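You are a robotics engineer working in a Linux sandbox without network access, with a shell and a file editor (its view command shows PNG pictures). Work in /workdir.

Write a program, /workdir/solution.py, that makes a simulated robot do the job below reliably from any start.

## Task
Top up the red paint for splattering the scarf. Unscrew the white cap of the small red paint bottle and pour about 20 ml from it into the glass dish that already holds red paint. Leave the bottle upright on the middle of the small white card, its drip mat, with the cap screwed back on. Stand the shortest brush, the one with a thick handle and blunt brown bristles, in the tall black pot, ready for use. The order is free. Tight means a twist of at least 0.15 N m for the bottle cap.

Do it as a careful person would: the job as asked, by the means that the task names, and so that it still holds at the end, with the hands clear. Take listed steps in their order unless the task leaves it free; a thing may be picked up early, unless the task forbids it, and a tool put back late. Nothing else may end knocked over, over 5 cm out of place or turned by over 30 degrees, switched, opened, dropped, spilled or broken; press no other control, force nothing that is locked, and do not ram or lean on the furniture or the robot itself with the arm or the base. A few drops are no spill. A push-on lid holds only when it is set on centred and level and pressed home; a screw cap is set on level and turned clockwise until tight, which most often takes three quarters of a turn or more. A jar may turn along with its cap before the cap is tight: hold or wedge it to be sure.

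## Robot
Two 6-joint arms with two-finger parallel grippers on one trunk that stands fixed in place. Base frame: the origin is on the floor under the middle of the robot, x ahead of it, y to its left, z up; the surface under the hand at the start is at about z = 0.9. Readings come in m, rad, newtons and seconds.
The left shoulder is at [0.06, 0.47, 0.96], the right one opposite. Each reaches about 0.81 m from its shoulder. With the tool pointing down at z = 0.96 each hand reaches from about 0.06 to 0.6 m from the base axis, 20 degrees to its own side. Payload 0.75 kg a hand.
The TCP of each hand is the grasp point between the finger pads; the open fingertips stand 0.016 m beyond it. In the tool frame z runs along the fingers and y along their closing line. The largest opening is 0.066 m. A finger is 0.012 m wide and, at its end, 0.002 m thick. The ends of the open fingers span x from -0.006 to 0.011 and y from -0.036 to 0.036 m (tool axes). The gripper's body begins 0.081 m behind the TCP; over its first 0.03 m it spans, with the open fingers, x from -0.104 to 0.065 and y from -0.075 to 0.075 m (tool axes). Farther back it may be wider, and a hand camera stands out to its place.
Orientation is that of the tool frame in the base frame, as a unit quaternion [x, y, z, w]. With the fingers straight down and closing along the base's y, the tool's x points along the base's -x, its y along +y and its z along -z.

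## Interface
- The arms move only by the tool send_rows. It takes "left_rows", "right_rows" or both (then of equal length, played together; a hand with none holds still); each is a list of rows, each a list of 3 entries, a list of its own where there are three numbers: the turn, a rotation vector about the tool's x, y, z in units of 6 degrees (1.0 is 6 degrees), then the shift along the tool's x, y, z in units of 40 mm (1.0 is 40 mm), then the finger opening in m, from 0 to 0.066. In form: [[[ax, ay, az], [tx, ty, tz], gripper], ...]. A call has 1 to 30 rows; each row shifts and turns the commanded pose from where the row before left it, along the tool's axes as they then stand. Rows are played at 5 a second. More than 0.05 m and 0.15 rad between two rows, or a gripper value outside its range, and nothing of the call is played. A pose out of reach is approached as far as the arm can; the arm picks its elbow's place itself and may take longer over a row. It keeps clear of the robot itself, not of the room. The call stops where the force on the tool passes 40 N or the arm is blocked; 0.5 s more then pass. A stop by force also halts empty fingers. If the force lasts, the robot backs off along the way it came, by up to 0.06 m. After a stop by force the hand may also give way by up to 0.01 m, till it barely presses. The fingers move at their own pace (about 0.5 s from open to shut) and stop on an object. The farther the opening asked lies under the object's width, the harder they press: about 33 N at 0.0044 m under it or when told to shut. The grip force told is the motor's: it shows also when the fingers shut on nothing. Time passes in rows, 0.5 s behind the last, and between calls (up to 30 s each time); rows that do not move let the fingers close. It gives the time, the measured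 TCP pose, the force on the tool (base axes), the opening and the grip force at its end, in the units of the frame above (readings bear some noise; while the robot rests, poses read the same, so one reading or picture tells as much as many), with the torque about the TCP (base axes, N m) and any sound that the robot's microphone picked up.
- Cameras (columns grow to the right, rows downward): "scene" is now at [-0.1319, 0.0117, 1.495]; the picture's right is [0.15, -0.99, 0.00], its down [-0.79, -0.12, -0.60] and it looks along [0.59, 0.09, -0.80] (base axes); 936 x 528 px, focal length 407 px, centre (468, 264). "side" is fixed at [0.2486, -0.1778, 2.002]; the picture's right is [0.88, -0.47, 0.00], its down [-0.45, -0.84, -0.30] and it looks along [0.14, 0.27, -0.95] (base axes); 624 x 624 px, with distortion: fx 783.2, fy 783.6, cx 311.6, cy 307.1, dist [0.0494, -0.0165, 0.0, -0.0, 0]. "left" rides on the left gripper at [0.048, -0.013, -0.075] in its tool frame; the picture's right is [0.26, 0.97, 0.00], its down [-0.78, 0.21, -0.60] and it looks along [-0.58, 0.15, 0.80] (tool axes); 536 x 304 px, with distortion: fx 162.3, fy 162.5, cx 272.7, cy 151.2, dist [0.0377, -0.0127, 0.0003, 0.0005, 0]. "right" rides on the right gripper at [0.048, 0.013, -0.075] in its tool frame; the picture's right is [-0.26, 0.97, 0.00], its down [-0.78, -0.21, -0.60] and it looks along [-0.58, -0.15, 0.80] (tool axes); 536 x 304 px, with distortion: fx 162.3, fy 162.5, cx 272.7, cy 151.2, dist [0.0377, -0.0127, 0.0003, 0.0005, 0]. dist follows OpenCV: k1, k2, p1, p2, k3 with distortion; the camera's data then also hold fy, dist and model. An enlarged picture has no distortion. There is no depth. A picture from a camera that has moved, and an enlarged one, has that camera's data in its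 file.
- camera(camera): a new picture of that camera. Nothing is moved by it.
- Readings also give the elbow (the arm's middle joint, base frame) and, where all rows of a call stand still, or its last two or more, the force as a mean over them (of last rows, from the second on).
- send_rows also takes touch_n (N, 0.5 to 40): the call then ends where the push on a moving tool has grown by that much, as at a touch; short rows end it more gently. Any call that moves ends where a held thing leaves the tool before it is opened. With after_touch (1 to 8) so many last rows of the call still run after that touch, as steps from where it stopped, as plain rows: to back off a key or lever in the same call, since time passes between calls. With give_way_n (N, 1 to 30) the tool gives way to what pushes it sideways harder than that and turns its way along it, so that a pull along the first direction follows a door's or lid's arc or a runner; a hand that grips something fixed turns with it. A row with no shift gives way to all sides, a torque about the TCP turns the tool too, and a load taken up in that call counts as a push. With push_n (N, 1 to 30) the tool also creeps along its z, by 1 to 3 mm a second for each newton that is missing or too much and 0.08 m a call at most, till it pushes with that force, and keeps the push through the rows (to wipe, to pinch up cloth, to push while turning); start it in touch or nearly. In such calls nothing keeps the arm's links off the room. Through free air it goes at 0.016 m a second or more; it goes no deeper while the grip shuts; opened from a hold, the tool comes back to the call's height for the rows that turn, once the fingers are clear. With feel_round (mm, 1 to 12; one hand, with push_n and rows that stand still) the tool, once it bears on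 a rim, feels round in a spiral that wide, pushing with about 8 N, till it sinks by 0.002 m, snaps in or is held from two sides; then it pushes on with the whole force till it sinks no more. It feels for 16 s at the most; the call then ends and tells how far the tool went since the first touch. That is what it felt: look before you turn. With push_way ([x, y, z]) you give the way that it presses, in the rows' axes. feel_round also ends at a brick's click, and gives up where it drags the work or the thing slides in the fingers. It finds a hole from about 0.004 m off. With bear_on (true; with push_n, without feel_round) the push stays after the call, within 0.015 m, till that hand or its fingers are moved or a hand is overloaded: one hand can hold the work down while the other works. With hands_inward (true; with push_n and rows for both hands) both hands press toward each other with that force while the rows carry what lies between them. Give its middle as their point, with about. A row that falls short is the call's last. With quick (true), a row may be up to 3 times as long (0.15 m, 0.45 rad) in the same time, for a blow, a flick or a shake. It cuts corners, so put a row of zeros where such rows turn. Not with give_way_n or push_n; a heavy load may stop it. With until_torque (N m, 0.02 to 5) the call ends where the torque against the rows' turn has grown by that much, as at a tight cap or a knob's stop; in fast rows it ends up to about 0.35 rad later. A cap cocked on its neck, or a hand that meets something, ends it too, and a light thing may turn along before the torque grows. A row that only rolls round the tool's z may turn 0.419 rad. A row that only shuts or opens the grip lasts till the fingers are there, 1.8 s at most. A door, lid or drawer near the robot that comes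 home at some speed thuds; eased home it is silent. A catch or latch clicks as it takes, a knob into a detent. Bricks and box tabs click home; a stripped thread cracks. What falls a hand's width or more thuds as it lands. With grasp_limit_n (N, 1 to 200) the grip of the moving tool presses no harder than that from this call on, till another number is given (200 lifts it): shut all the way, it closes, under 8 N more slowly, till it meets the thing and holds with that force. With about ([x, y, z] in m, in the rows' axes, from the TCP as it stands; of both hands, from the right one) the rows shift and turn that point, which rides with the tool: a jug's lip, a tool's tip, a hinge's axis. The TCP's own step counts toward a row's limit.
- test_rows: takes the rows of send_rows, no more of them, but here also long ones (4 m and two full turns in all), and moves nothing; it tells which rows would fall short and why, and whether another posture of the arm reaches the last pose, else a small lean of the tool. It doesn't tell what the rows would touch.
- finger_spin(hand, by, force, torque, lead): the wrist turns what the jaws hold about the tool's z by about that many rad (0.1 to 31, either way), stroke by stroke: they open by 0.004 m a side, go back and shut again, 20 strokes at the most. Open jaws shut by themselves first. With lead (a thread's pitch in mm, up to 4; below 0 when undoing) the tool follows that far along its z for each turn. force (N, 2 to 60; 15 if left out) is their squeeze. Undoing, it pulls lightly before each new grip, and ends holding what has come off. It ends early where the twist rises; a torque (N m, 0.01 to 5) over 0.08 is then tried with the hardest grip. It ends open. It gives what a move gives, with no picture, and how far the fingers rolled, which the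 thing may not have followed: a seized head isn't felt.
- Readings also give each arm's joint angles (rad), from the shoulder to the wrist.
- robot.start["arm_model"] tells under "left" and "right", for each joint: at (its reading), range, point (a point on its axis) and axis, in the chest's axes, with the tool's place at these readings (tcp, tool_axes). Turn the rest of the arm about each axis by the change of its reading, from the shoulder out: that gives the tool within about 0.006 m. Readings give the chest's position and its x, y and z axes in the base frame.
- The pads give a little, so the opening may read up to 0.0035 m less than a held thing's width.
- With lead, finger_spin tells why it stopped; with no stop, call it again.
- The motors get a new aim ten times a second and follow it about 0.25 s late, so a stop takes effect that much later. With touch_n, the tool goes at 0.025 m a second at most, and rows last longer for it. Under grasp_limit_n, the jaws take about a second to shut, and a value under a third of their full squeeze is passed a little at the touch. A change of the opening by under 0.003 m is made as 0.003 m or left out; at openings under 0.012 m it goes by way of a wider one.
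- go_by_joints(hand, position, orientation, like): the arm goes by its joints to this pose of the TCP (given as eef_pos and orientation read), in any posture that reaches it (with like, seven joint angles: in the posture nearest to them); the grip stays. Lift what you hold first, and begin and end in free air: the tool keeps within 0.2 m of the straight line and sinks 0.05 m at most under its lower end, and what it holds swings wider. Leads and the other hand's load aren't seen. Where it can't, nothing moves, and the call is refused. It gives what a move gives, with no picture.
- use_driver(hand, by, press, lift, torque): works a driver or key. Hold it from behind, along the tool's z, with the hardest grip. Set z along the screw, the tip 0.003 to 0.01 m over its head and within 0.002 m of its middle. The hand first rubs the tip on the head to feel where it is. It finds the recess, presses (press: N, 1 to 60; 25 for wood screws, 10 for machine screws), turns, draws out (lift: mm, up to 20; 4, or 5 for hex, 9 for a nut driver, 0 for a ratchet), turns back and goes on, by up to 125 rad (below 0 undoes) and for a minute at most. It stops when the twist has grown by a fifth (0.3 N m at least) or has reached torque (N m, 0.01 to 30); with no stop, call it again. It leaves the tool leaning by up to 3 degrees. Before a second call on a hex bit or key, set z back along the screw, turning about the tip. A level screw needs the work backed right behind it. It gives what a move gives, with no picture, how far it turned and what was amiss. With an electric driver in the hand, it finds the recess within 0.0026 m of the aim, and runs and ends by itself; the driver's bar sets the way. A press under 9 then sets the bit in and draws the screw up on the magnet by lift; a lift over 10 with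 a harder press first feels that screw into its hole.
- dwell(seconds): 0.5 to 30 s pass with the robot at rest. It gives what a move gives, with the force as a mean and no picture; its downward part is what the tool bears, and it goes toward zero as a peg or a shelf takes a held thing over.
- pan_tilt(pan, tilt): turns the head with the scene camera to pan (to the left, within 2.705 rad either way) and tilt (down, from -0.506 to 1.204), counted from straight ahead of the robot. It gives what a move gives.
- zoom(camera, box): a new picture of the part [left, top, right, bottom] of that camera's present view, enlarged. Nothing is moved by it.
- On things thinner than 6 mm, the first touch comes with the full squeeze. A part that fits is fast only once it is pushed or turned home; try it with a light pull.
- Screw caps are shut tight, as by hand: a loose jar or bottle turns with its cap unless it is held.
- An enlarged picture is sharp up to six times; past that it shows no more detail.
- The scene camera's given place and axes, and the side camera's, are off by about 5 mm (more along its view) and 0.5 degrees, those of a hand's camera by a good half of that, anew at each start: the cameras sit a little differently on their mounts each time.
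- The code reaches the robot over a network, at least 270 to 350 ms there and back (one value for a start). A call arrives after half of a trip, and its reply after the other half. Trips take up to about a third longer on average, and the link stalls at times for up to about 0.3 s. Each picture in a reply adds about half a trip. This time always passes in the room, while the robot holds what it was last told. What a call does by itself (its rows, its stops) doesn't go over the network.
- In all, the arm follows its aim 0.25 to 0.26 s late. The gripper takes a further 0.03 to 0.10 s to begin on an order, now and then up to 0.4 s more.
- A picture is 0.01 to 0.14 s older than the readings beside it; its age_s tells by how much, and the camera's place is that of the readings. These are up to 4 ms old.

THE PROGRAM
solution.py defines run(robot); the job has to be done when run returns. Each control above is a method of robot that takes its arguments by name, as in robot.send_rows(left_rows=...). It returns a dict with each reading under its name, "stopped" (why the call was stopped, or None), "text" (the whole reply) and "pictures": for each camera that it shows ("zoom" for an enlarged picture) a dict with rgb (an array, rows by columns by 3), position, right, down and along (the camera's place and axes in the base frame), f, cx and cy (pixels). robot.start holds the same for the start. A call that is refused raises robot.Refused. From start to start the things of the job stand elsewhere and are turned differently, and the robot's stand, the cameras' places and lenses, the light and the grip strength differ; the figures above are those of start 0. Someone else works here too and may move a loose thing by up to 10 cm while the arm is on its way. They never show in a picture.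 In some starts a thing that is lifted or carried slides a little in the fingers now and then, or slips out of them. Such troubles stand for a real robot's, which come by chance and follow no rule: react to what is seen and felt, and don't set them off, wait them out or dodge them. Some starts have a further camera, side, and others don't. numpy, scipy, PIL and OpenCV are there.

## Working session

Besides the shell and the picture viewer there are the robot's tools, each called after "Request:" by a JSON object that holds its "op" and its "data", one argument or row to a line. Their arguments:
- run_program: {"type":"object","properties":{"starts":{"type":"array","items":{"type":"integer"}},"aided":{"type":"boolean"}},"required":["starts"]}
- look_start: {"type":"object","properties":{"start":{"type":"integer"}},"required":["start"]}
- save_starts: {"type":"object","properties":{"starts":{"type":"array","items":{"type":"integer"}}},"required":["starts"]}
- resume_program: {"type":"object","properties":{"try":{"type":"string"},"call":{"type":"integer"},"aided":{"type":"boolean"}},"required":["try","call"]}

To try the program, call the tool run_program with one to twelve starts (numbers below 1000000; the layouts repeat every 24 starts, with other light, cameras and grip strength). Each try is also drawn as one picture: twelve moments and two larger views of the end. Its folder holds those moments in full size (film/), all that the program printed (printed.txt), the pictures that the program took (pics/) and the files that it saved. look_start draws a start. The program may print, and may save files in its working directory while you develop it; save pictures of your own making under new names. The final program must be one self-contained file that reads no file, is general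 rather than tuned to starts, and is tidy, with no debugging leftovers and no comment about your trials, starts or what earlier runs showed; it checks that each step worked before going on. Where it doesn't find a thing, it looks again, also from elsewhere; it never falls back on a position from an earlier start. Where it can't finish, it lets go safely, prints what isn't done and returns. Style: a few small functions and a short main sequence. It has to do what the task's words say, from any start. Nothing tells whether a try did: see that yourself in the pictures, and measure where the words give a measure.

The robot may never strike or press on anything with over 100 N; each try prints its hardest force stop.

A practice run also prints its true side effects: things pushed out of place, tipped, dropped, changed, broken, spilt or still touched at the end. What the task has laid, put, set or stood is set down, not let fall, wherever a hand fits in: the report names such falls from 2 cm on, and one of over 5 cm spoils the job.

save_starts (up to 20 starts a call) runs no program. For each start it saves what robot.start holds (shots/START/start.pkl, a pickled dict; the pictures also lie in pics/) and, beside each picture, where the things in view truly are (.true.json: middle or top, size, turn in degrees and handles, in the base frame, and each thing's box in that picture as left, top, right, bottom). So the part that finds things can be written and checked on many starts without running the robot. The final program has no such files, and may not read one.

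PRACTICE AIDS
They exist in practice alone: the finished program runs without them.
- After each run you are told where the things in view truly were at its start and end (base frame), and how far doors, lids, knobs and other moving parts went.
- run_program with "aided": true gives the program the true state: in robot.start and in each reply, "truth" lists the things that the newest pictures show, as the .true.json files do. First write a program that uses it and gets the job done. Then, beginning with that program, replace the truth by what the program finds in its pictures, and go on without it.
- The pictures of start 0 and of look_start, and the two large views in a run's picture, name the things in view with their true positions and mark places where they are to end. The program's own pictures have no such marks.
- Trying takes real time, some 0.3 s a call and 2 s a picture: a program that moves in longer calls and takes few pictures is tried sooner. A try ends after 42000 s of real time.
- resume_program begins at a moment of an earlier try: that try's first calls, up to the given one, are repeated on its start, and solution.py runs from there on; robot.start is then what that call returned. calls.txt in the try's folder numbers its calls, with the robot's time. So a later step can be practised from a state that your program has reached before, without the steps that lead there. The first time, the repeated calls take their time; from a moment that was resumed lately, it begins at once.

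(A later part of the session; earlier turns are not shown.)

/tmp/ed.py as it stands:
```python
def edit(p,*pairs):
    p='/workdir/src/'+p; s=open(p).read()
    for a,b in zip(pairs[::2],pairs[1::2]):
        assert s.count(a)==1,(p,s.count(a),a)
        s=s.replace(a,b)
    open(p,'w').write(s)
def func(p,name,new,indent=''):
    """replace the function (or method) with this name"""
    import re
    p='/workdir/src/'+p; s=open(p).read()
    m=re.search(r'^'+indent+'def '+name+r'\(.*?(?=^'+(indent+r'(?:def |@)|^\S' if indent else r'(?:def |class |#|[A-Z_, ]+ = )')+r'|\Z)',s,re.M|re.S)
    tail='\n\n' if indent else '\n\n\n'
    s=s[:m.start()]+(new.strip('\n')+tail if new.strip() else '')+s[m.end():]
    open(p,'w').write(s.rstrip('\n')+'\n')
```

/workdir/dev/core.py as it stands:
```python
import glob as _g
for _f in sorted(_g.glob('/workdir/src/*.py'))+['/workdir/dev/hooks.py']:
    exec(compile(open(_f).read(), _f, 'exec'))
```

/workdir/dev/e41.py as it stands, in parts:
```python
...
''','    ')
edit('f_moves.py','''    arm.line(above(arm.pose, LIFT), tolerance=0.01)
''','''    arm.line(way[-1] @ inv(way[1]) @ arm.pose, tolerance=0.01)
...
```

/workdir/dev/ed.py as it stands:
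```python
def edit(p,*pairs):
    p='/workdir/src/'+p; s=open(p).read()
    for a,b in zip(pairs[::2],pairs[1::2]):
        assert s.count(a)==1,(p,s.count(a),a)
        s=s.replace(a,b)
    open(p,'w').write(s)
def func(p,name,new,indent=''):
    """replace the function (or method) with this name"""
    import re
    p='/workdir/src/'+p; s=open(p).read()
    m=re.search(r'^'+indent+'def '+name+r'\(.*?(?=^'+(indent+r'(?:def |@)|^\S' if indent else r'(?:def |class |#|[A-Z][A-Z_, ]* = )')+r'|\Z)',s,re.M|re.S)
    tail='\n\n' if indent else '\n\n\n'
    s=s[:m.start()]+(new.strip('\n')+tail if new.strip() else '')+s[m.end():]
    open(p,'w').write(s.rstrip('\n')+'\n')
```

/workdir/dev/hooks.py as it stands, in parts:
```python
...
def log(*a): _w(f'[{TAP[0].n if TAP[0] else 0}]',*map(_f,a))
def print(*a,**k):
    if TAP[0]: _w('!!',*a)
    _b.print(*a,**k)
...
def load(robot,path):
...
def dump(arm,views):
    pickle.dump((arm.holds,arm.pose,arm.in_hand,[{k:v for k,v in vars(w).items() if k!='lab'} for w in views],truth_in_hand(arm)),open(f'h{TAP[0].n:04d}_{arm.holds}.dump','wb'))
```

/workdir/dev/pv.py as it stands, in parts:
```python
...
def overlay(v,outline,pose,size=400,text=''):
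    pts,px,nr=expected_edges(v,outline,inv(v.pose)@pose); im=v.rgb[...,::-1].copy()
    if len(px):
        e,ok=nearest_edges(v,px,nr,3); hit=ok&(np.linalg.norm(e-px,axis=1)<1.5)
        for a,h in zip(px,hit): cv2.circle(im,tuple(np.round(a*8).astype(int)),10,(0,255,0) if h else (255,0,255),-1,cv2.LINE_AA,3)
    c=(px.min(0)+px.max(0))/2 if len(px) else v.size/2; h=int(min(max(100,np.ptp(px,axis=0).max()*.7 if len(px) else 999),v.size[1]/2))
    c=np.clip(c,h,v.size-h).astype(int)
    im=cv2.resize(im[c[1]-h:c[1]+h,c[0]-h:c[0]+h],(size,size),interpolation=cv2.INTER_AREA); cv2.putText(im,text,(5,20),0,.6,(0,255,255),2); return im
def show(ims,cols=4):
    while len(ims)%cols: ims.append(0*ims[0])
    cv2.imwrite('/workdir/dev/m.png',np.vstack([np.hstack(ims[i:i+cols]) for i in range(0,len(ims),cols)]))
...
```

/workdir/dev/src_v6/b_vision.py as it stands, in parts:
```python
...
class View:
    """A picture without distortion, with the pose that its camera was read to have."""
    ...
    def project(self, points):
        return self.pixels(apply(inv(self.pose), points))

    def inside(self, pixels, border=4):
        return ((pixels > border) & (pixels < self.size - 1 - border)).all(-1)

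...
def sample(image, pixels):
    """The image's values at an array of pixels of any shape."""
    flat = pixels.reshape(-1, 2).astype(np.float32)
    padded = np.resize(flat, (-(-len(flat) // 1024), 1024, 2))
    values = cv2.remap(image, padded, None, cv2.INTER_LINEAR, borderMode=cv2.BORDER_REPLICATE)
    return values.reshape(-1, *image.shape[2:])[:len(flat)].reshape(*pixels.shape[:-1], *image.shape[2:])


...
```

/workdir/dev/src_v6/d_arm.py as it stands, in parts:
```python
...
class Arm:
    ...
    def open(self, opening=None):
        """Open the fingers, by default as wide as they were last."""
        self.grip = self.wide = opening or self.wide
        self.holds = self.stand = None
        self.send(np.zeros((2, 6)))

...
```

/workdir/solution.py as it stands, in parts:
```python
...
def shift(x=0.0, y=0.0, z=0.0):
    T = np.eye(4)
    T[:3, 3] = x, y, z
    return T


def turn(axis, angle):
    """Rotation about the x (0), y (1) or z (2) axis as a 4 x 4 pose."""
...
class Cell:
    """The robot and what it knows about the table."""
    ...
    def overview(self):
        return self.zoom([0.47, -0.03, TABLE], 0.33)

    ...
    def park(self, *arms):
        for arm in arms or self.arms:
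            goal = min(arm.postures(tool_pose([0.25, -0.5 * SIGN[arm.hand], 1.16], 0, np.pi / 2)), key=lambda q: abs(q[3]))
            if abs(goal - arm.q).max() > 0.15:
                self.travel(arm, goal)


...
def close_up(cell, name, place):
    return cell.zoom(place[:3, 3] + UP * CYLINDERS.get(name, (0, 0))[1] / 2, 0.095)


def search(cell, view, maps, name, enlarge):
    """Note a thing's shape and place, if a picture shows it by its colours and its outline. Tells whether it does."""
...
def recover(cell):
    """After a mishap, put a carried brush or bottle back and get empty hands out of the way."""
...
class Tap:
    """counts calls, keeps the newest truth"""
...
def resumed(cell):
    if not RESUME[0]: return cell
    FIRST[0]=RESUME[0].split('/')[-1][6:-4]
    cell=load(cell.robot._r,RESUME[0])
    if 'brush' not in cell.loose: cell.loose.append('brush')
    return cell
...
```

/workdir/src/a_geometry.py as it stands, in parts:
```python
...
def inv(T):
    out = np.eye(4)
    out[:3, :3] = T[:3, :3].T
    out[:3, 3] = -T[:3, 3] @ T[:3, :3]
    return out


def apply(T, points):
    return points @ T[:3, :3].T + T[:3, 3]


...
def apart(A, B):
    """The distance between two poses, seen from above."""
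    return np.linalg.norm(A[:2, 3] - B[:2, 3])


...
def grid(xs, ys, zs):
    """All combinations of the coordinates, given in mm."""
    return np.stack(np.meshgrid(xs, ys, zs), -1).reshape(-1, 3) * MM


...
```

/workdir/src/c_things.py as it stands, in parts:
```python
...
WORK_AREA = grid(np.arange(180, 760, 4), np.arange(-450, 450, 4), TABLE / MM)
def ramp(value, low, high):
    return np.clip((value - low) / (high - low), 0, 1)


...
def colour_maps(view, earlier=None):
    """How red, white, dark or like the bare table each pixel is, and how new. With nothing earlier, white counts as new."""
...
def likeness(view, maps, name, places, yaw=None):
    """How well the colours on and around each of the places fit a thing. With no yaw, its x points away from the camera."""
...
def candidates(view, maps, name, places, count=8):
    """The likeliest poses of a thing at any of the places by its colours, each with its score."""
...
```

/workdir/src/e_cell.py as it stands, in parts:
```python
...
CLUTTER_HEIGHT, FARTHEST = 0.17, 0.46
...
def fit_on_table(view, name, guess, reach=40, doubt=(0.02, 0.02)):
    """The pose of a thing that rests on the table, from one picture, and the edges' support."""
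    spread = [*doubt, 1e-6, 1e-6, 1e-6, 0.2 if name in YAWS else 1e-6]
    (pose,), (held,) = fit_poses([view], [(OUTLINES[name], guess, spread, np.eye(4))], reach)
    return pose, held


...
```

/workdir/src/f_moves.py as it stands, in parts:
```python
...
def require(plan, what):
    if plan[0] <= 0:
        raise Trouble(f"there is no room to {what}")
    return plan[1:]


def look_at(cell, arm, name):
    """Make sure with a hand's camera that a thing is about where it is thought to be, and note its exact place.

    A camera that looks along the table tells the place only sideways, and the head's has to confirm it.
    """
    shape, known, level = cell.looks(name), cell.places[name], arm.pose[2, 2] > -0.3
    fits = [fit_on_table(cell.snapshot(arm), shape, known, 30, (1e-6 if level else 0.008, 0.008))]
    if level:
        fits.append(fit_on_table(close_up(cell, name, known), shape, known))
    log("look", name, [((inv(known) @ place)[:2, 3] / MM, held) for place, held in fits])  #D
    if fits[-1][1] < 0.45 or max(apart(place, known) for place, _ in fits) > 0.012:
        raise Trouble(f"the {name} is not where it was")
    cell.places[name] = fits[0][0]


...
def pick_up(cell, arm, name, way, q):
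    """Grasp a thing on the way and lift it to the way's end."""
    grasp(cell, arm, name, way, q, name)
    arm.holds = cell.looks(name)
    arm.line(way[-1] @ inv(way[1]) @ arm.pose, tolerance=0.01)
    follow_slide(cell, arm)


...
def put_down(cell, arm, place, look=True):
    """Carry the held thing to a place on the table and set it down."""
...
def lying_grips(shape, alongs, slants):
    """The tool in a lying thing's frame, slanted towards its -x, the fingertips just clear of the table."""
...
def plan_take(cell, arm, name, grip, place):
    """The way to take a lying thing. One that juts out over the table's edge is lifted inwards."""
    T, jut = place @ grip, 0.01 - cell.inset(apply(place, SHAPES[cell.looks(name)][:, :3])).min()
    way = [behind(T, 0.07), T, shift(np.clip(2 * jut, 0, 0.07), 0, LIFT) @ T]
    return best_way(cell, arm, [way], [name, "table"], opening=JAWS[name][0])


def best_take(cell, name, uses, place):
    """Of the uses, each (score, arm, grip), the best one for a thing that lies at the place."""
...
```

```bash
cd /workdir/dev; cat > t46.py <<'E'
from pv import *
D=pickle.load(open('brush_set.pkl','rb'))
def mk(d):
    v=View.__new__(View); vars(v).update(d); v.lab=cv2.GaussianBlur(cv2.cvtColor(v.rgb, cv2.COLOR_RGB2LAB).astype(np.float32), (0, 0), 1.1); return v
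if __name__=='__main__':
    xs=np.arange(-84,90,6); T=[]; ims=[]
    for run,c,place,places,d in D:
        v=mk(d); place,held=fit_on_table(v,'brush',place)
        light = np.log(cv2.GaussianBlur(v.rgb, (0, 0), 0.8).astype(np.float32) + 6)
        px = v.project(WORK_AREA[::7]); tone = light - np.median(sample(light, px[v.inside(px)]), 0)
        T.append(sample(tone,v.project(apply(place,grid(xs,0,9)))))
        if len(ims)<32 and c<20 and run[:3]in('042','047'): ims.append(overlay(v,lambda e:np.zeros((1,6))+[0,0,0,1,0,0],place,200,run[4:]))
    T=np.array(T)
    for i,x in enumerate(xs): print(x,*(np.percentile(T[:,i],q,axis=0) for q in (2,50,98)))
    show(ims,8)
E
python t46.py
```

```text
-84 [-0.35 -0.36 -0.41] [-0.03 -0.05 -0.05] [0.12 0.12 0.12]
-78 [-0.3  -0.29 -0.29] [-0.1  -0.08 -0.07] [0.09 0.1  0.23]
-72 [0.18 0.28 0.44] [0.39 0.55 0.74] [0.47 0.64 0.82]
-66 [0.22 0.38 0.56] [0.39 0.55 0.74] [0.49 0.66 0.86]
-60 [0.25 0.41 0.59] [0.38 0.54 0.73] [0.49 0.66 0.86]
-54 [0.27 0.43 0.62] [0.38 0.54 0.73] [0.49 0.67 0.86]
-48 [0.31 0.47 0.66] [0.37 0.54 0.73] [0.49 0.66 0.86]
-42 [0.32 0.49 0.68] [0.38 0.55 0.74] [0.48 0.66 0.86]
-36 [0.32 0.49 0.68] [0.38 0.55 0.74] [0.47 0.65 0.84]
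-30 [0.32 0.49 0.68] [0.38 0.54 0.73] [0.48 0.65 0.84]
-24 [0.32 0.48 0.67] [0.39 0.55 0.74] [0.47 0.64 0.84]
-18 [0.31 0.48 0.66] [0.39 0.56 0.75] [0.47 0.64 0.83]
-12 [0.31 0.46 0.65] [0.39 0.55 0.74] [0.47 0.63 0.83]
-6 [0.3  0.46 0.64] [0.38 0.55 0.74] [0.47 0.64 0.83]
0 [0.28 0.43 0.62] [0.38 0.55 0.74] [0.47 0.64 0.83]
6 [0.28 0.45 0.63] [0.39 0.55 0.74] [0.47 0.64 0.84]
12 [0.29 0.45 0.65] [0.38 0.54 0.74] [0.47 0.64 0.83]
18 [0.12 0.29 0.51] [0.37 0.54 0.74] [0.47 0.64 0.84]
24 [-0.03  0.17  0.43] [0.23 0.41 0.66] [0.44 0.61 0.84]
30 [0.01 0.2  0.45] [0.27 0.46 0.7 ] [0.4  0.59 0.83]
36 [-0.03  0.17  0.43] [0.22 0.41 0.66] [0.39 0.55 0.8 ]
42 [-0.06  0.14  0.41] [0.25 0.44 0.69] [0.4  0.58 0.81]
48 [-0.25 -0.18 -0.07] [0.26 0.45 0.69] [0.41 0.59 0.83]
54 [-0.45 -0.42 -0.51] [0.13 0.23 0.35] [0.27 0.44 0.65]
60 [-0.56 -0.54 -0.64] [-0.05 -0.01 -0.08] [0.19 0.25 0.26]
66 [-0.61 -0.6  -0.74] [-0.12 -0.09 -0.18] [0.15 0.22 0.23]
72 [-0.77 -0.81 -1.08] [-0.25 -0.21 -0.31] [0.1  0.16 0.17]
78 [-0.55 -0.56 -0.66] [-0.18 -0.19 -0.21] [0.03 0.02 0.  ]
84 [-0.33 -0.35 -0.35] [-0.09 -0.11 -0.11] [0.08 0.09 0.08]
```

View /workdir/dev/m.png

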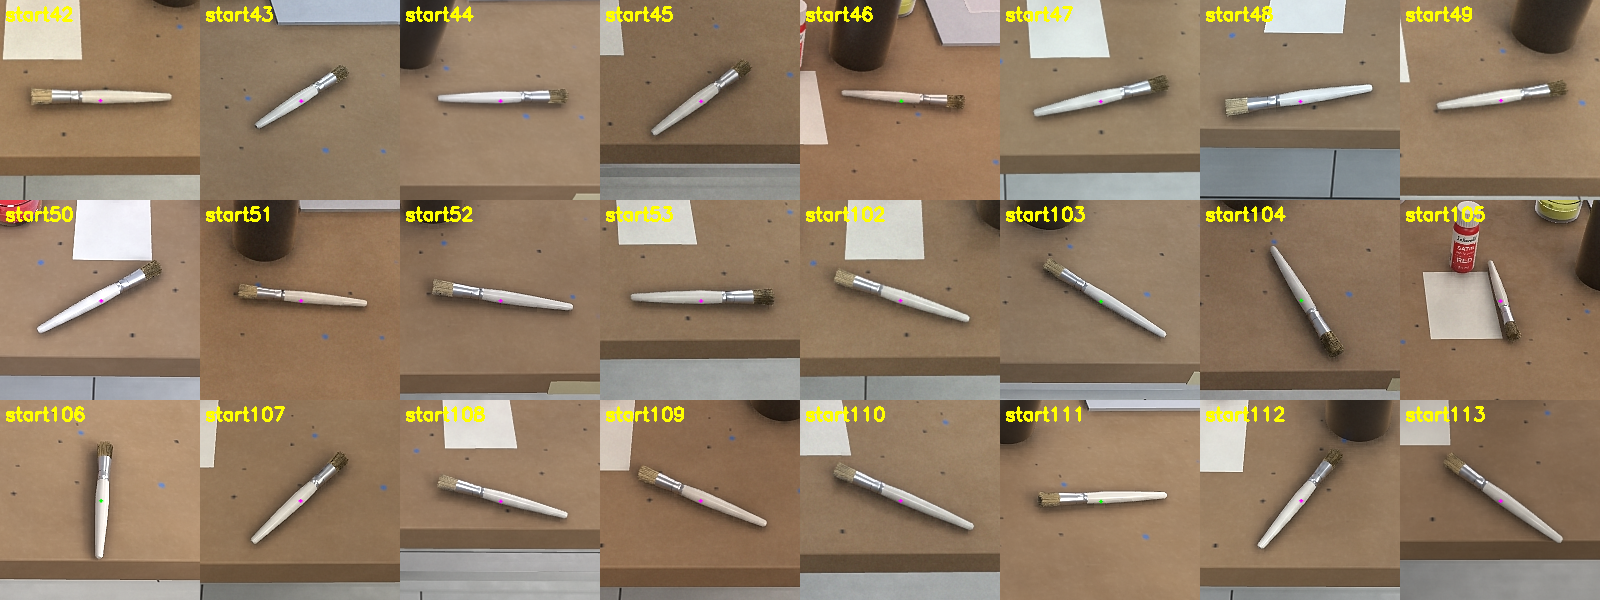

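```bash
cd /workdir/dev; cat > t47.py <<'E'
from t46 import *
from multiprocessing import Pool
def one(item):
    run,c,place,places,d=item
    v=mk(d); maps=colour_maps(v); place,_=fit_on_table(v,'brush',place)
    inset=apply(inv(places['table edge']),WORK_AREA)[:,0]; P=WORK_AREA[(inset>-.02)&(inset<FARTHEST)]
    res=[]
    for var in (0,1):
        m=dict(maps)
        if var:
            m['new']=m['new'].copy()
            cv2.fillConvexPoly(m['new'],v.project(apply(places['card'],grid([66,-66],[47,-47],0)[[0,1,3,2]])).astype(np.int32),0.0)
        rows=[]
        for s,g in candidates(v,m,'brush',P,6):
            p,h=fit_on_table(v,'brush',g); s2=likeness(v,m,'brush',p[None,:3,3],np.arctan2(p[1,0],p[0,0]))[0]
            rows.append((s,h,s2,apart(p,place)<.006 and p[:3,0]@place[:3,0]>.99,*p[:2,3]))
        res.append(np.array(rows,float))
    return run,c,res
R=Pool(2).map(one,D)
pickle.dump(R,open('r47.pkl','wb'))
for var in (0,1):
    print('var',var)
    tr=np.array([r[2][var][r[2][var][:,3]>0][0] for r in R if (r[2][var][:,3]>0).any()]); print(len(tr),len(R))
    for q in (0,3,10,50): print(q,np.percentile(tr[:,:3],q,axis=0))
    fa=np.vstack([r[2][var][r[2][var][:,3]==0] for r in R]); print(fa[np.argsort(-fa[:,0]*fa[:,1])[:8]]); print(fa[np.argsort(-fa[:,1])[:8]])
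for r in R:
    if r[0] in('047_start105','040_start33'): print(r[0],r[1]); print(r[2][0][:3]); print(r[2][1][:3])
E
time python t47.py
```

```text
var 0
83 84
0 [0.5  0.77 0.11]
3 [0.75 0.79 0.6 ]
10 [0.99 0.83 0.98]
50 [1.   0.89 1.  ]
[[ 0.99  0.86  0.19  0.    0.41 -0.35]
 [ 0.99  0.84  0.18  0.    0.41 -0.35]
 [ 1.    0.83  0.18  0.    0.41 -0.26]
 [ 1.    0.83  0.15  0.    0.32  0.  ]
 [ 1.    0.82  0.15  0.    0.32  0.  ]
 [ 1.    0.8   0.18  0.    0.31 -0.03]
 [ 0.99  0.8   0.18  0.    0.41 -0.26]
 [ 0.91  0.88  0.18  0.    0.41 -0.26]]
[[ 0.91  0.88  0.18  0.    0.41 -0.26]
 [ 0.99  0.86  0.19  0.    0.41 -0.35]
 [ 0.89  0.85  0.15  0.    0.32  0.  ]
 [ 0.99  0.84  0.18  0.    0.41 -0.35]
 [ 1.    0.83  0.18  0.    0.41 -0.26]
 [ 0.85  0.83  0.18  0.    0.41 -0.26]
 [ 0.95  0.83  0.45  0.    0.41 -0.34]
 [ 0.53  0.83  0.    0.    0.66 -0.18]]
var 1
84 84
0 [0.98 0.77 0.36]
3 [0.99 0.79 0.73]
10 [0.99 0.83 0.98]
50 [1.   0.89 1.  ]
[[ 0.99  0.86  0.19  0.    0.41 -0.35]
 [ 0.99  0.86  0.27  0.    0.52 -0.19]
 [ 0.99  0.84  0.18  0.    0.41 -0.35]
 [ 1.    0.83  0.18  0.    0.41 -0.26]
 [ 1.    0.83  0.15  0.    0.32  0.  ]
 [ 1.    0.82  0.15  0.    0.32  0.  ]
 [ 1.    0.8   0.18  0.    0.31 -0.03]
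 [ 0.99  0.8   0.18  0.    0.41 -0.26]]
[[ 0.86  0.88  0.37  0.    0.52 -0.19]
 [ 0.91  0.88  0.18  0.    0.41 -0.26]
 [ 0.78  0.87  0.25  0.    0.52 -0.19]
 [ 0.99  0.86  0.27  0.    0.52 -0.19]
 [ 0.99  0.86  0.19  0.    0.41 -0.35]
 [ 0.89  0.85  0.15  0.    0.32  0.  ]
 [ 0.94  0.84  0.78  0.    0.54 -0.19]
 [ 0.99  0.84  0.18  0.    0.41 -0.35]]
040_start33 6
[[ 0.63  0.7   0.09  0.    0.67 -0.16]
 [ 0.55  0.66  0.27  0.    0.69 -0.18]
 [ 0.53  0.82  0.19  1.    0.53 -0.19]]
[[ 0.99  0.86  0.27  0.    0.52 -0.19]
 [ 0.99  0.83  0.58  1.    0.53 -0.19]
 [ 0.87  0.85  0.56  1.    0.53 -0.19]]
040_start33 80
[[ 0.66  0.73  0.06  0.    0.68 -0.16]
 [ 0.56  0.81  0.3   1.    0.53 -0.19]
 [ 0.53  0.83  0.    0.    0.66 -0.18]]
[[ 0.99  0.8   0.2   0.    0.52 -0.19]
 [ 0.98  0.8   0.57  1.    0.53 -0.19]
 [ 0.88  0.8   0.78  1.    0.53 -0.19]]
047_start105 6
[[ 0.64  0.73  0.06  0.    0.68 -0.16]
 [ 0.53  0.62  0.01  0.    0.75 -0.36]
 [ 0.53  0.65  0.    0.    0.66 -0.16]]
[[ 0.99  0.8   0.36  1.    0.53 -0.19]
 [ 0.97  0.82  0.69  0.    0.53 -0.2 ]
 [ 0.94  0.84  0.78  0.    0.54 -0.19]]
047_start105 75
[[ 0.66  0.78  0.01  0.    0.66 -0.16]
 [ 0.55  0.64  0.25  0.    0.69 -0.18]
 [ 0.54  0.78  0.    0.    0.66 -0.18]]
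[[ 0.99  0.82  0.89  1.    0.53 -0.19]
 [ 0.98  0.77  0.24  0.    0.52 -0.2 ]
 [ 0.89  0.8   0.89  1.    0.53 -0.19]]
real	4m17.344s
user	8m5.301s
sys	0m2.184s
```

```bash
cd /workdir; grep -n -A14 "place_bottle call" runs/047_start104/log.txt | grep -E "look|!!|==" | cut -c1-150; echo; grep -h " look " runs/04[0-7]_start*/log.txt | sed 's/.*look //' | python3 -c "
import sys,re,numpy as np
d={}
for l in sys.stdin:
    n=l.split(' [')[0]; v=[float(x) for x in re.findall(r'-?\d+\.?\d*(?:e-?\d+)?',l)]
    d.setdefault((n,len(v)),[]).append(v)
for k,v in d.items():
    v=np.array(v); print(k,len(v),np.sort(v[:,2])[:25].round(2),np.sort(v[:,-1])[:5].round(2), np.median(v[:,2]))
"; ls runs/047_start104/fit_04[5-9]* | head -30
```

```text
145:== c0450_place_bottle call 450 t 794.4
152-[464] look bottle [[[-2.1  1.1] 0.4468]]
153-!! place_bottle: the bottle is not where it was
154:== c0468_place_bottle call 468 t 829.8
161-[484] look bottle [[[-1.9  0.7] 0.5426]]
163-[491] look bottle [[[-0.058  0.134] 0.3913]]
164-!! place_bottle: the bottle is not where it was
165:== c0495_place_bottle call 495 t 875.5
172-[513] look bottle [[[-2.2  1. ] 0.5435]]
174-[520] look bottle [[[ 0.206 -0.561] 0.4239]]
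175-!! place_bottle: the bottle is not where it was
176:== c0524_place_bottle call 524 t 922.2
183-[536] look bottle [[[-2.1  1.2] 0.5567]]
185-[542] look bottle [[[ 0.291 -0.803] 0.3889]]
186-!! place_bottle: the bottle is not where it was
187:== c0546_place_bottle call 546 t 963.0
194-[560] look bottle [[[-2.3  1.5] 0.5464]]
196-[568] look bottle [[[ 0.3 -1. ] 0.4222]]
197-!! place_bottle: the bottle is not where it was
198-!! Not done: standing the bottle on the card

('brush', 3) 123 [0.04 0.23 0.57 0.6  0.64 0.71 0.73 0.74 0.74 0.74 0.75 0.75 0.75 0.75
 0.75 0.76 0.76 0.76 0.76 0.76 0.76 0.76 0.76 0.77 0.77] [0.04 0.23 0.57 0.6  0.64] 0.8028
('bottle', 3) 253 [0.   0.39 0.39 0.42 0.42 0.45 0.46 0.48 0.49 0.51 0.54 0.54 0.54 0.55
 0.56 0.56 0.57 0.57 0.63 0.64 0.64 0.66 0.67 0.68 0.68] [0.   0.39 0.39 0.42 0.42] 0.8442
('bottle', 6) 72 [0.31 0.32 0.33 0.33 0.34 0.34 0.34 0.35 0.35 0.36 0.36 0.38 0.39 0.39
 0.4  0.41 0.42 0.43 0.43 0.43 0.44 0.44 0.44 0.44 0.44] [0.82 0.82 0.83 0.84 0.84] 0.4796
('cap', 3) 4 [0.77 0.83 0.88 0.94] [0.77 0.83 0.88 0.94] 0.85605
runs/047_start104/fit_0452_109.jpg
runs/047_start104/fit_0453_110.jpg
runs/047_start104/fit_0454_111.jpg
runs/047_start104/fit_0455_112.jpg
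runs/047_start104/fit_0456_113.jpg
runs/047_start104/fit_0457_114.jpg
runs/047_start104/fit_0457_115.jpg
runs/047_start104/fit_0458_116.jpg
runs/047_start104/fit_0459_117.jpg
runs/047_start104/fit_0464_118.jpg
runs/047_start104/fit_0470_119.jpg
runs/047_start104/fit_0471_120.jpg
runs/047_start104/fit_0471_121.jpg
runs/047_start104/fit_0472_122.jpg
runs/047_start104/fit_0473_123.jpg
runs/047_start104/fit_0474_124.jpg
runs/047_start104/fit_0475_125.jpg
runs/047_start104/fit_0476_126.jpg
runs/047_start104/fit_0477_127.jpg
runs/047_start104/fit_0477_128.jpg
runs/047_start104/fit_0478_129.jpg
runs/047_start104/fit_0479_130.jpg
runs/047_start104/fit_0484_131.jpg
runs/047_start104/fit_0491_132.jpg
runs/047_start104/fit_0497_133.jpg
runs/047_start104/fit_0498_134.jpg
runs/047_start104/fit_0499_135.jpg
```

```bash
cd /workdir; grep -E " look .* 0\.(0|2)[0-9]*\]\]$| look .* 0\]\]$" runs/04[0-7]_start*/log.txt | cut -c1-150; cd dev; python - <<'E'
import cv2,glob,numpy as np
fs=[glob.glob(f'/workdir/runs/047_start104/fit_{n:04d}_*')[0] for n in (464,484,491,520)]
fs+=[glob.glob(f'/workdir/runs/047_start103/fit_{n:04d}_*')[0] for n in [int(l[1:l.index(']')]) for l in open('/workdir/runs/047_start103/log.txt') if ' look bottle' in l][-2:]]
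cv2.imwrite('m.png',np.vstack([np.hstack([cv2.resize(cv2.imread(f)[:,:330],(495,495)) for f in fs[i:i+3]]) for i in (0,3)]))
E
```

```text
runs/042_start42/log.txt:[351] look bottle [[[0. 0.] 0]]
runs/042_start51/log.txt:[100] look brush [[[ 0.7 -7.9] 0.0438]]
runs/047_start108/log.txt:[102] look brush [[[ 6.  16.3] 0.2346]]
```

View /workdir/dev/m.png

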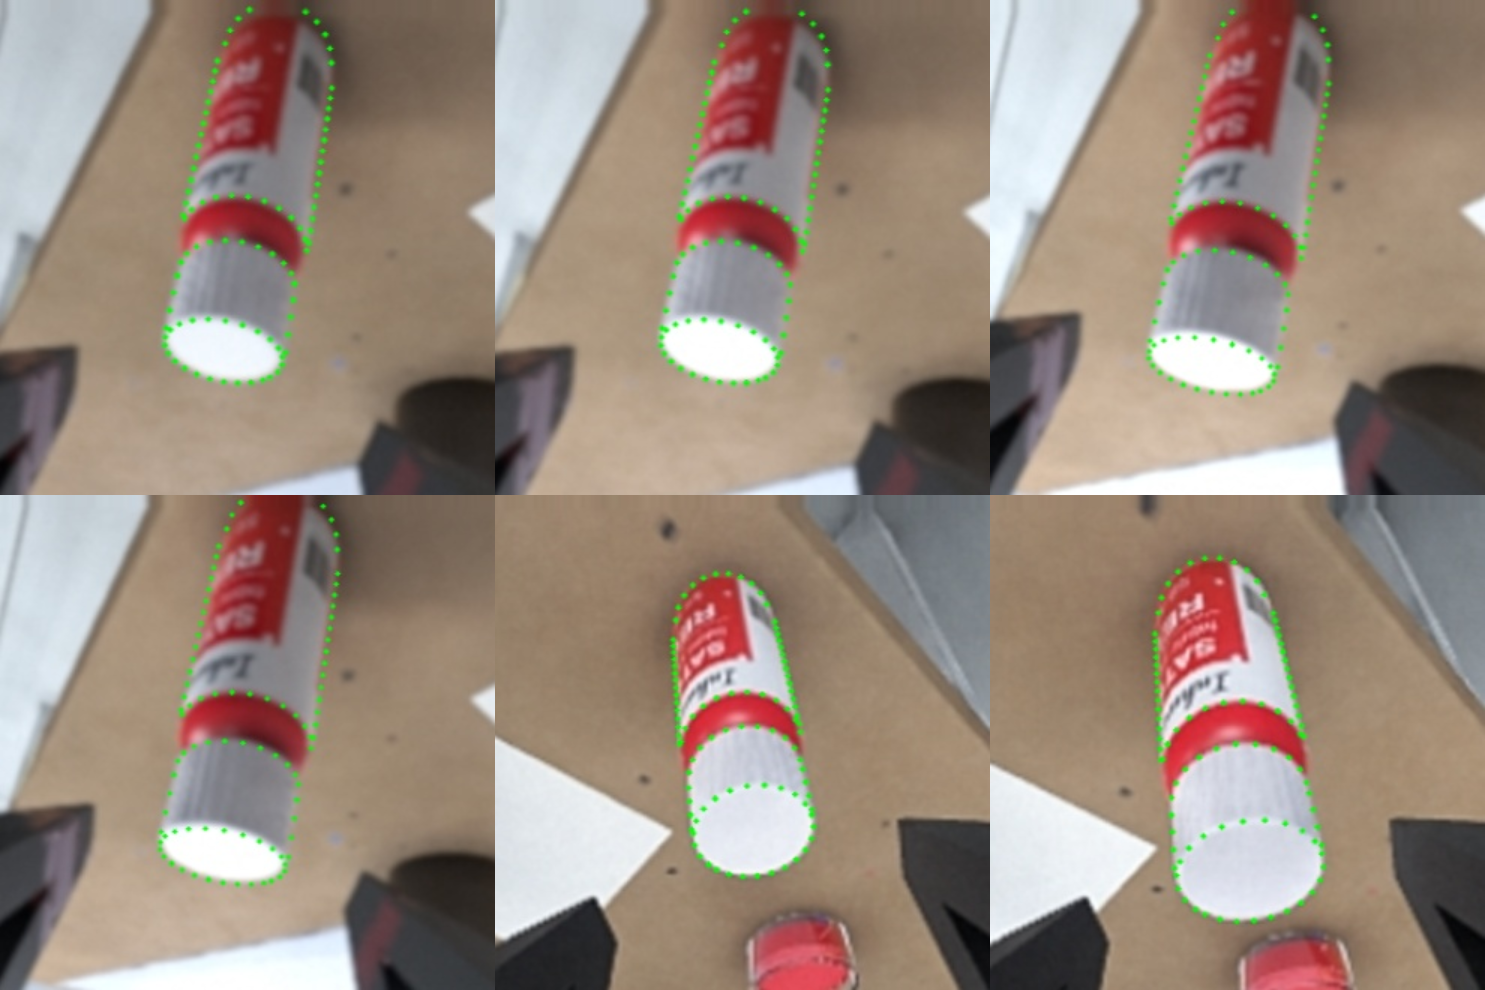

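```bash
cd /workdir; python3 - <<'E'
import re,glob,numpy as np
L=[(f.split('/')[1],l) for f in sorted(glob.glob('runs/04[0-7]_start*/log.txt')) for l in open(f)]
num=lambda s:[float(x) for x in re.findall(r'-?\d+\.?\d*(?:e-?\d+)?',s)]
def show(name,vals):
    vals.sort(); print(name,len(vals),'median %.2f'%vals[len(vals)//2][0],' '.join(f'{v:.2f}({r[4:]})' if i<6 else f'{v:.2f}' for i,(v,r) in enumerate(vals[:16])))
for k in ('brush','bottle','cap','fallen bottle'):
    v=[(num(l.split(']',2)[2])[0],r) for r,l in L if f'] held {k} [' in l]
    if v: show('held '+k,v)
show('pair',[(min(num(l.split('pair')[1])[:2]),r) for r,l in L if '] pair' in l])
show('regrip',[(num(l.split('regrip')[1])[4],r) for r,l in L if '] regrip [' in l])
show('level',[(num(l.split('level')[1])[0],r) for r,l in L if '] level ' in l])
show('calib',[(num(l.split('calibrated')[1])[0],r) for r,l in L if '] calibrated ' in l])
for k in ('table edge','card','pot','dish','bottle','open bottle','fallen bottle','cap'):
    v=[(num(l.split('search '+k)[1])[0],r) for r,l in L if f'] search {k} ' in l]
    if v: show('search '+k,v)
show('inpot',[(num(l.split('in pot')[1])[5]-num(l.split('in pot')[1])[1],r) for r,l in L if '] in pot' in l and num(l.split('in pot')[1])[5]-num(l.split('in pot')[1])[1]>20])
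show('notinpot',[(-(num(l.split('in pot')[1])[5]-num(l.split('in pot')[1])[1]),r) for r,l in L if '] in pot' in l and num(l.split('in pot')[1])[5]-num(l.split('in pot')[1])[1]<=30])
show('slide',[(num(l.split('slide')[1])[1],r) for r,l in L if '] slide ' in l])
import collections
print(collections.Counter(l.strip() for r,l in L if l.startswith('!!')).most_common())
E
```

```text
held brush 113 median 0.85 0.53(start50) 0.67(start50) 0.70(start38) 0.70(start42) 0.71(start51) 0.73(start110) 0.76 0.76 0.77 0.77 0.78 0.79 0.79 0.79 0.80 0.80
held bottle 151 median 0.85 0.61(start36) 0.62(start46) 0.68(start108) 0.69(start112) 0.72(start32) 0.72(start48) 0.72 0.72 0.73 0.73 0.74 0.74 0.75 0.75 0.75 0.75
held cap 40 median 0.92 0.76(start45) 0.78(start46) 0.80(start43) 0.86(start105) 0.88(start112) 0.89(start33) 0.89 0.90 0.91 0.91 0.91 0.91 0.91 0.92 0.92 0.92
held fallen bottle 5 median 0.79 0.68(start46) 0.76(start46) 0.79(start46) 0.80(start46) 0.93(start46)
pair 272 median 0.67 0.52(start47) 0.52(start53) 0.53(start30) 0.53(start42) 0.53(start37) 0.53(start108) 0.54 0.55 0.55 0.55 0.56 0.56 0.56 0.56 0.56 0.56
regrip 49 median 0.82 0.64(start112) 0.68(start104) 0.71(start105) 0.73(start44) 0.74(start41) 0.74(start33) 0.74 0.75 0.76 0.76 0.76 0.77 0.77 0.77 0.78 0.78
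level 227 median 0.88 0.74(start102) 0.77(start31) 0.77(start49) 0.79(start31) 0.79(start31) 0.79(start35) 0.79 0.79 0.79 0.79 0.79 0.79 0.79 0.81 0.81 0.81
calib 36 median 0.87 0.80(start104) 0.81(start113) 0.81(start45) 0.81(start52) 0.83(start53) 0.83(start106) 0.83 0.84 0.84 0.85 0.85 0.86 0.86 0.86 0.87 0.87
search table edge 303 median 0.95 0.82(start45) 0.83(start53) 0.83(start38) 0.83(start38) 0.83(start38) 0.84(start53) 0.84 0.84 0.84 0.84 0.84 0.84 0.85 0.85 0.85 0.85
search card 303 median 0.98 0.49(start113) 0.53(start103) 0.53(start31) 0.54(start109) 0.55(start33) 0.56(start112) 0.57 0.57 0.58 0.60 0.63 0.65 0.66 0.67 0.68 0.69
search pot 423 median 0.82 0.49(start44) 0.50(start102) 0.58(start38) 0.58(start112) 0.59(start103) 0.59(start38) 0.59 0.60 0.60 0.60 0.62 0.62 0.62 0.63 0.63 0.63
search dish 378 median 0.85 0.54(start105) 0.57(start113) 0.59(start49) 0.67(start112) 0.68(start111) 0.72(start44) 0.73 0.73 0.73 0.74 0.74 0.74 0.74 0.74 0.74 0.74
search bottle 299 median 0.84 0.47(start102) 0.56(start43) 0.59(start36) 0.60(start32) 0.63(start111) 0.63(start39) 0.64 0.64 0.64 0.65 0.65 0.65 0.65 0.66 0.67 0.67
search fallen bottle 4 median 0.52 0.44(start46) 0.51(start46) 0.52(start46) 0.59(start46)
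search cap 2 median 1.00 0.88(start47) 1.00(start43)
inpot 35 median 93.20 52.00(start107) 60.80(start34) 61.80(start53) 67.00(start113) 74.10(start33) 74.90(start42) 75.80 81.10 81.80 83.40 85.40 86.20 86.60 88.10 90.60 91.30
notinpot 50 median -11.70 -16.90(start42) -16.30(start108) -15.90(start108) -15.80(start40) -15.10(start50) -15.00(start30) -15.00 -14.90 -14.70 -14.60 -14.50 -14.40 -14.30 -14.10 -13.80 -13.80
slide 154 median 0.95 0.00(start44) 0.00(start112) 0.12(start44) 0.48(start112) 0.71(start112) 0.81(start103) 0.81 0.82 0.82 0.82 0.82 0.82 0.82 0.82 0.82 0.86
[('!! pour: the dish is not under the bottle', 36), ('!! The job is done.', 29), ('!! stand_brush: there is no room to take the brush', 8), ('!! Not done: pouring the paint', 6), ('!! place_bottle: the bottle is not where it was', 5), ('!! stand_brush: the brush is not where it was', 3), ('!! place_bottle: the bottle is not on the middle of the card', 2), ('!! Not done: standing the brush in the pot', 2), ('!! stand_brush: the right arm was stopped (stopped in row 10 (right hand): the held thing left the tool; the commanded pose is now the measured one)', 1), ('!! stand_brush: the right hand holds nothing', 1), ('!! open_bottle: the bottle is not where it was', 1), ('!! stand_brush: the right arm was stopped (stopped in row 6 (right hand): the held thing left the tool; the commanded pose is now the measured one)', 1), ('!! close_bottle: the cap went on crooked', 1), ('!! open_bottle: the right arm was stopped (stopped in row 9 (right hand): the held thing left the tool; the commanded pose is now the measured one)', 1), ('!! open_bottle: the left hand missed the bottle', 1), ('!! stand_brush: the right arm was stopped (stopped in row 9 (right hand): the held thing left the tool; the commanded pose is now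 the measured one)', 1), ('!! pour: injected drop', 1), ('!! close_bottle: injected drop', 1), ('!! Not done: standing the bottle on the card', 1), ('!! open_bottle: the right arm was stopped (stopped in row 22 (right hand): the held thing left the tool; the commanded pose is now the measured one)', 1)]
```

```bash
cd /workdir; cp -r src dev/src_v7; cd dev; python - <<'E'
from ed import *
edit('f_moves.py','''    if fits[-1][1] < 0.45 or max''','''    if fits[-1][1] < (0.45 if level else 0.3) or max''')
E
cd ..; ls runs/047_start107/c0*; python dev/build.py 047_start107 $(ls runs/047_start107/c0*stand_brush* | head -1 | sed 's/.*c0*\([0-9]*\)_.*/\1/'); cat >> solution.py <<'E'

def run(robot):
    cell = resumed(Cell(Tap(robot))); FIRST[0] = None
    for k, (dx, dy, yaw) in enumerate(((-0.01, 0, 0.1), (-0.02, 0.01, 0.6), (-0.02, 0, -1.3))):
        try:
            place = shift(*cell.places["card"][:3, 3]) @ shift(dx, dy) @ turn(2, yaw)
            takes = [(plan_take(cell, arm, "brush", g, cell.places["brush"])[0], arm, g) for arm in cell.arms for g in lying_grips("brush", (0.037, -0.01, -0.035), (70, 90, 110, 125, 140))]
            s, arm, g = best_take(cell, "brush", takes, place)
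            log("stage", s)
            pick_up(cell, arm, "brush", *require(plan_take(cell, arm, "brush", g, cell.places["brush"]), "take"))
            put_down(cell, arm, place)
            cell.park()
            view = cell.overview()
            near = close_up(cell, "brush", cell.places["brush"])
            pickle.dump((vars(view), vars(near), vars(cell.earlier), dict(cell.places)), open(f"oncard{k}.pkl", "wb"))
            log("found", search(cell, view, colour_maps(view, cell.earlier), "brush", True), place[:2, 3])
            cell.places["brush"] = place
        except Trouble as t:
            print(t); recover(cell)
E
tail -25 solution.py | head -5
```

```text
runs/047_start107/c0000_prepare.pkl
runs/047_start107/c0079_stand_brush.pkl
runs/047_start107/c0192_open_bottle.pkl
runs/047_start107/c0306_pour.pkl
runs/047_start107/c0364_close_bottle.pkl
runs/047_start107/c0458_free_hands.pkl
runs/047_start107/c0466_place_bottle.pkl
def trail_text():
    t=' '.join(f'({a:.1f} {b:.1f} {c:.1f})' for a,b,c in TRAIL[-7:]); n=len(TRAIL); TRAIL.clear(); return f'n={n} '+t
def dump(arm,views):
    pickle.dump((arm.holds,arm.pose,arm.in_hand,[{k:v for k,v in vars(w).items() if k!='lab'} for w in views],truth_in_hand(arm)),open(f'h{TAP[0].n:04d}_{arm.holds}.dump','wb'))
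```

Request:
{"op": "resume_program", "data": {
  "try": "047_start107",
  "call": 79,
  "aided": true
}}

```text
start 107: the program ran to its end; ended at 439 s after 174 calls; force stops 0; side effects: none; picture: runs/048_start107/film.png
truly, at the start (base frame, m): paint bottle middle [0.501, 0.1, 0.948], turned -90.0 degrees; red paint dish middle [0.366, 0.21, 0.918], turned 168.0 degrees; blank gift card middle [0.425, 0.11, 0.9], turned 0.0 degrees; stencil brush middle [0.316, -0.032, 0.907], turned -43.0 degrees; brush pot middle [0.613, 0.052, 0.962], turned 104.0 degrees; bottle cap middle [0.502, 0.1, 0.988], turned -90.0 degrees
truly, at the end (base frame, m): paint bottle middle [0.504, 0.1, 0.947], turned -94.0 degrees; red paint dish middle [0.366, 0.211, 0.918], turned 168.0 degrees; blank gift card middle [0.423, 0.111, 0.9], turned 0.0 degrees; stencil brush middle [0.403, 0.111, 0.907], turned -74.0 degrees; brush pot middle [0.613, 0.052, 0.962], turned 104.0 degrees
```

```bash
cd /workdir; grep -E "stage|found|search|!!" runs/048_start107/log.txt; cd dev; cat > t48.py <<'E'
from pv import *
def vw(d):
    v=View.__new__(View); vars(v).update(d); return v
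ON=[[vw(d) for d in t[:3]]+[t[3]] for t in (pickle.load(open(f,'rb')) for f in sorted(glob.glob('/workdir/runs/048_start107/oncard*.pkl')))]
if __name__=='__main__':
    ims=[]
    for v,near,e,places in ON:
        m=colour_maps(v,e); c=v.project(places['card'][:3,3]).astype(int); s=np.s_[c[1]-80:c[1]+80,c[0]-100:c[0]+100]
        g=lambda a:cv2.cvtColor((a[s]*255).astype(np.uint8),cv2.COLOR_GRAY2BGR)
        ims+=[cv2.resize(i,(400,320)) for i in (v.rgb[s][...,::-1],g(m['white']),g(m['new']),near.rgb[:,138:798,::-1])]
    show(ims,4)
E
python t48.py
```

```text
[79] stage 0.02628
[137] search brush 0.6319 [0.418 0.113]
[137] found True [0.416 0.111]
[137] stage 0.02622
[195] search brush 0.33 None
[195] found False [0.406 0.121]
[195] stage 0.02613
[253] search brush 0.4876 [0.405 0.112]
[253] found True [0.406 0.111]
```

View /workdir/dev/m.png

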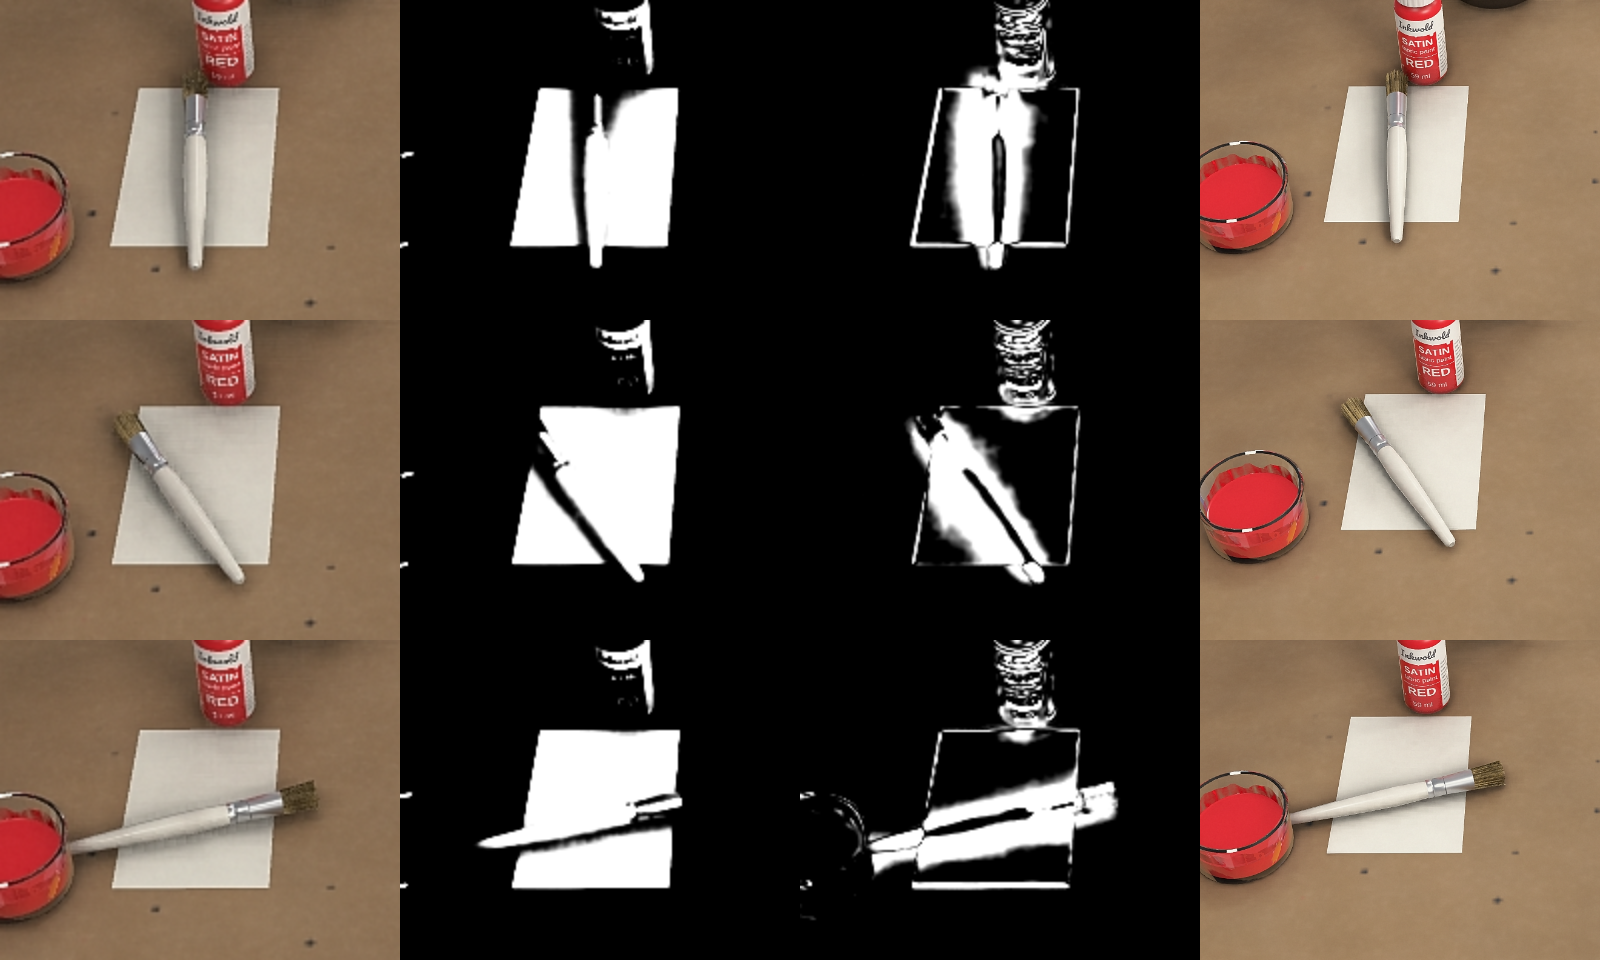

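```bash
cd /workdir/dev; cat > t49.py <<'E'
from t46 import *
from t48 import ON
from multiprocessing import Pool
def ridge(v,k=21,lo=6,hi=16):
    return ramp(cv2.morphologyEx(v.lab[...,0],cv2.MORPH_TOPHAT,cv2.getStructuringElement(cv2.MORPH_ELLIPSE,(k,k))),lo,hi)
if __name__=='__main__':
    ims=[]
    for v in [o[0] for o in ON[:2]]+[mk(d[4]) for d in D if d[0]=='047_start105'][:1]:
        m=colour_maps(v); r=ridge(v)
        ims+=[v.rgb[...,::-1],(np.dstack([r,r*m['white'],r*m['white']])*255).astype(np.uint8)]
    show(ims,2)
E
python t49.py
```

```text
(no output)
```

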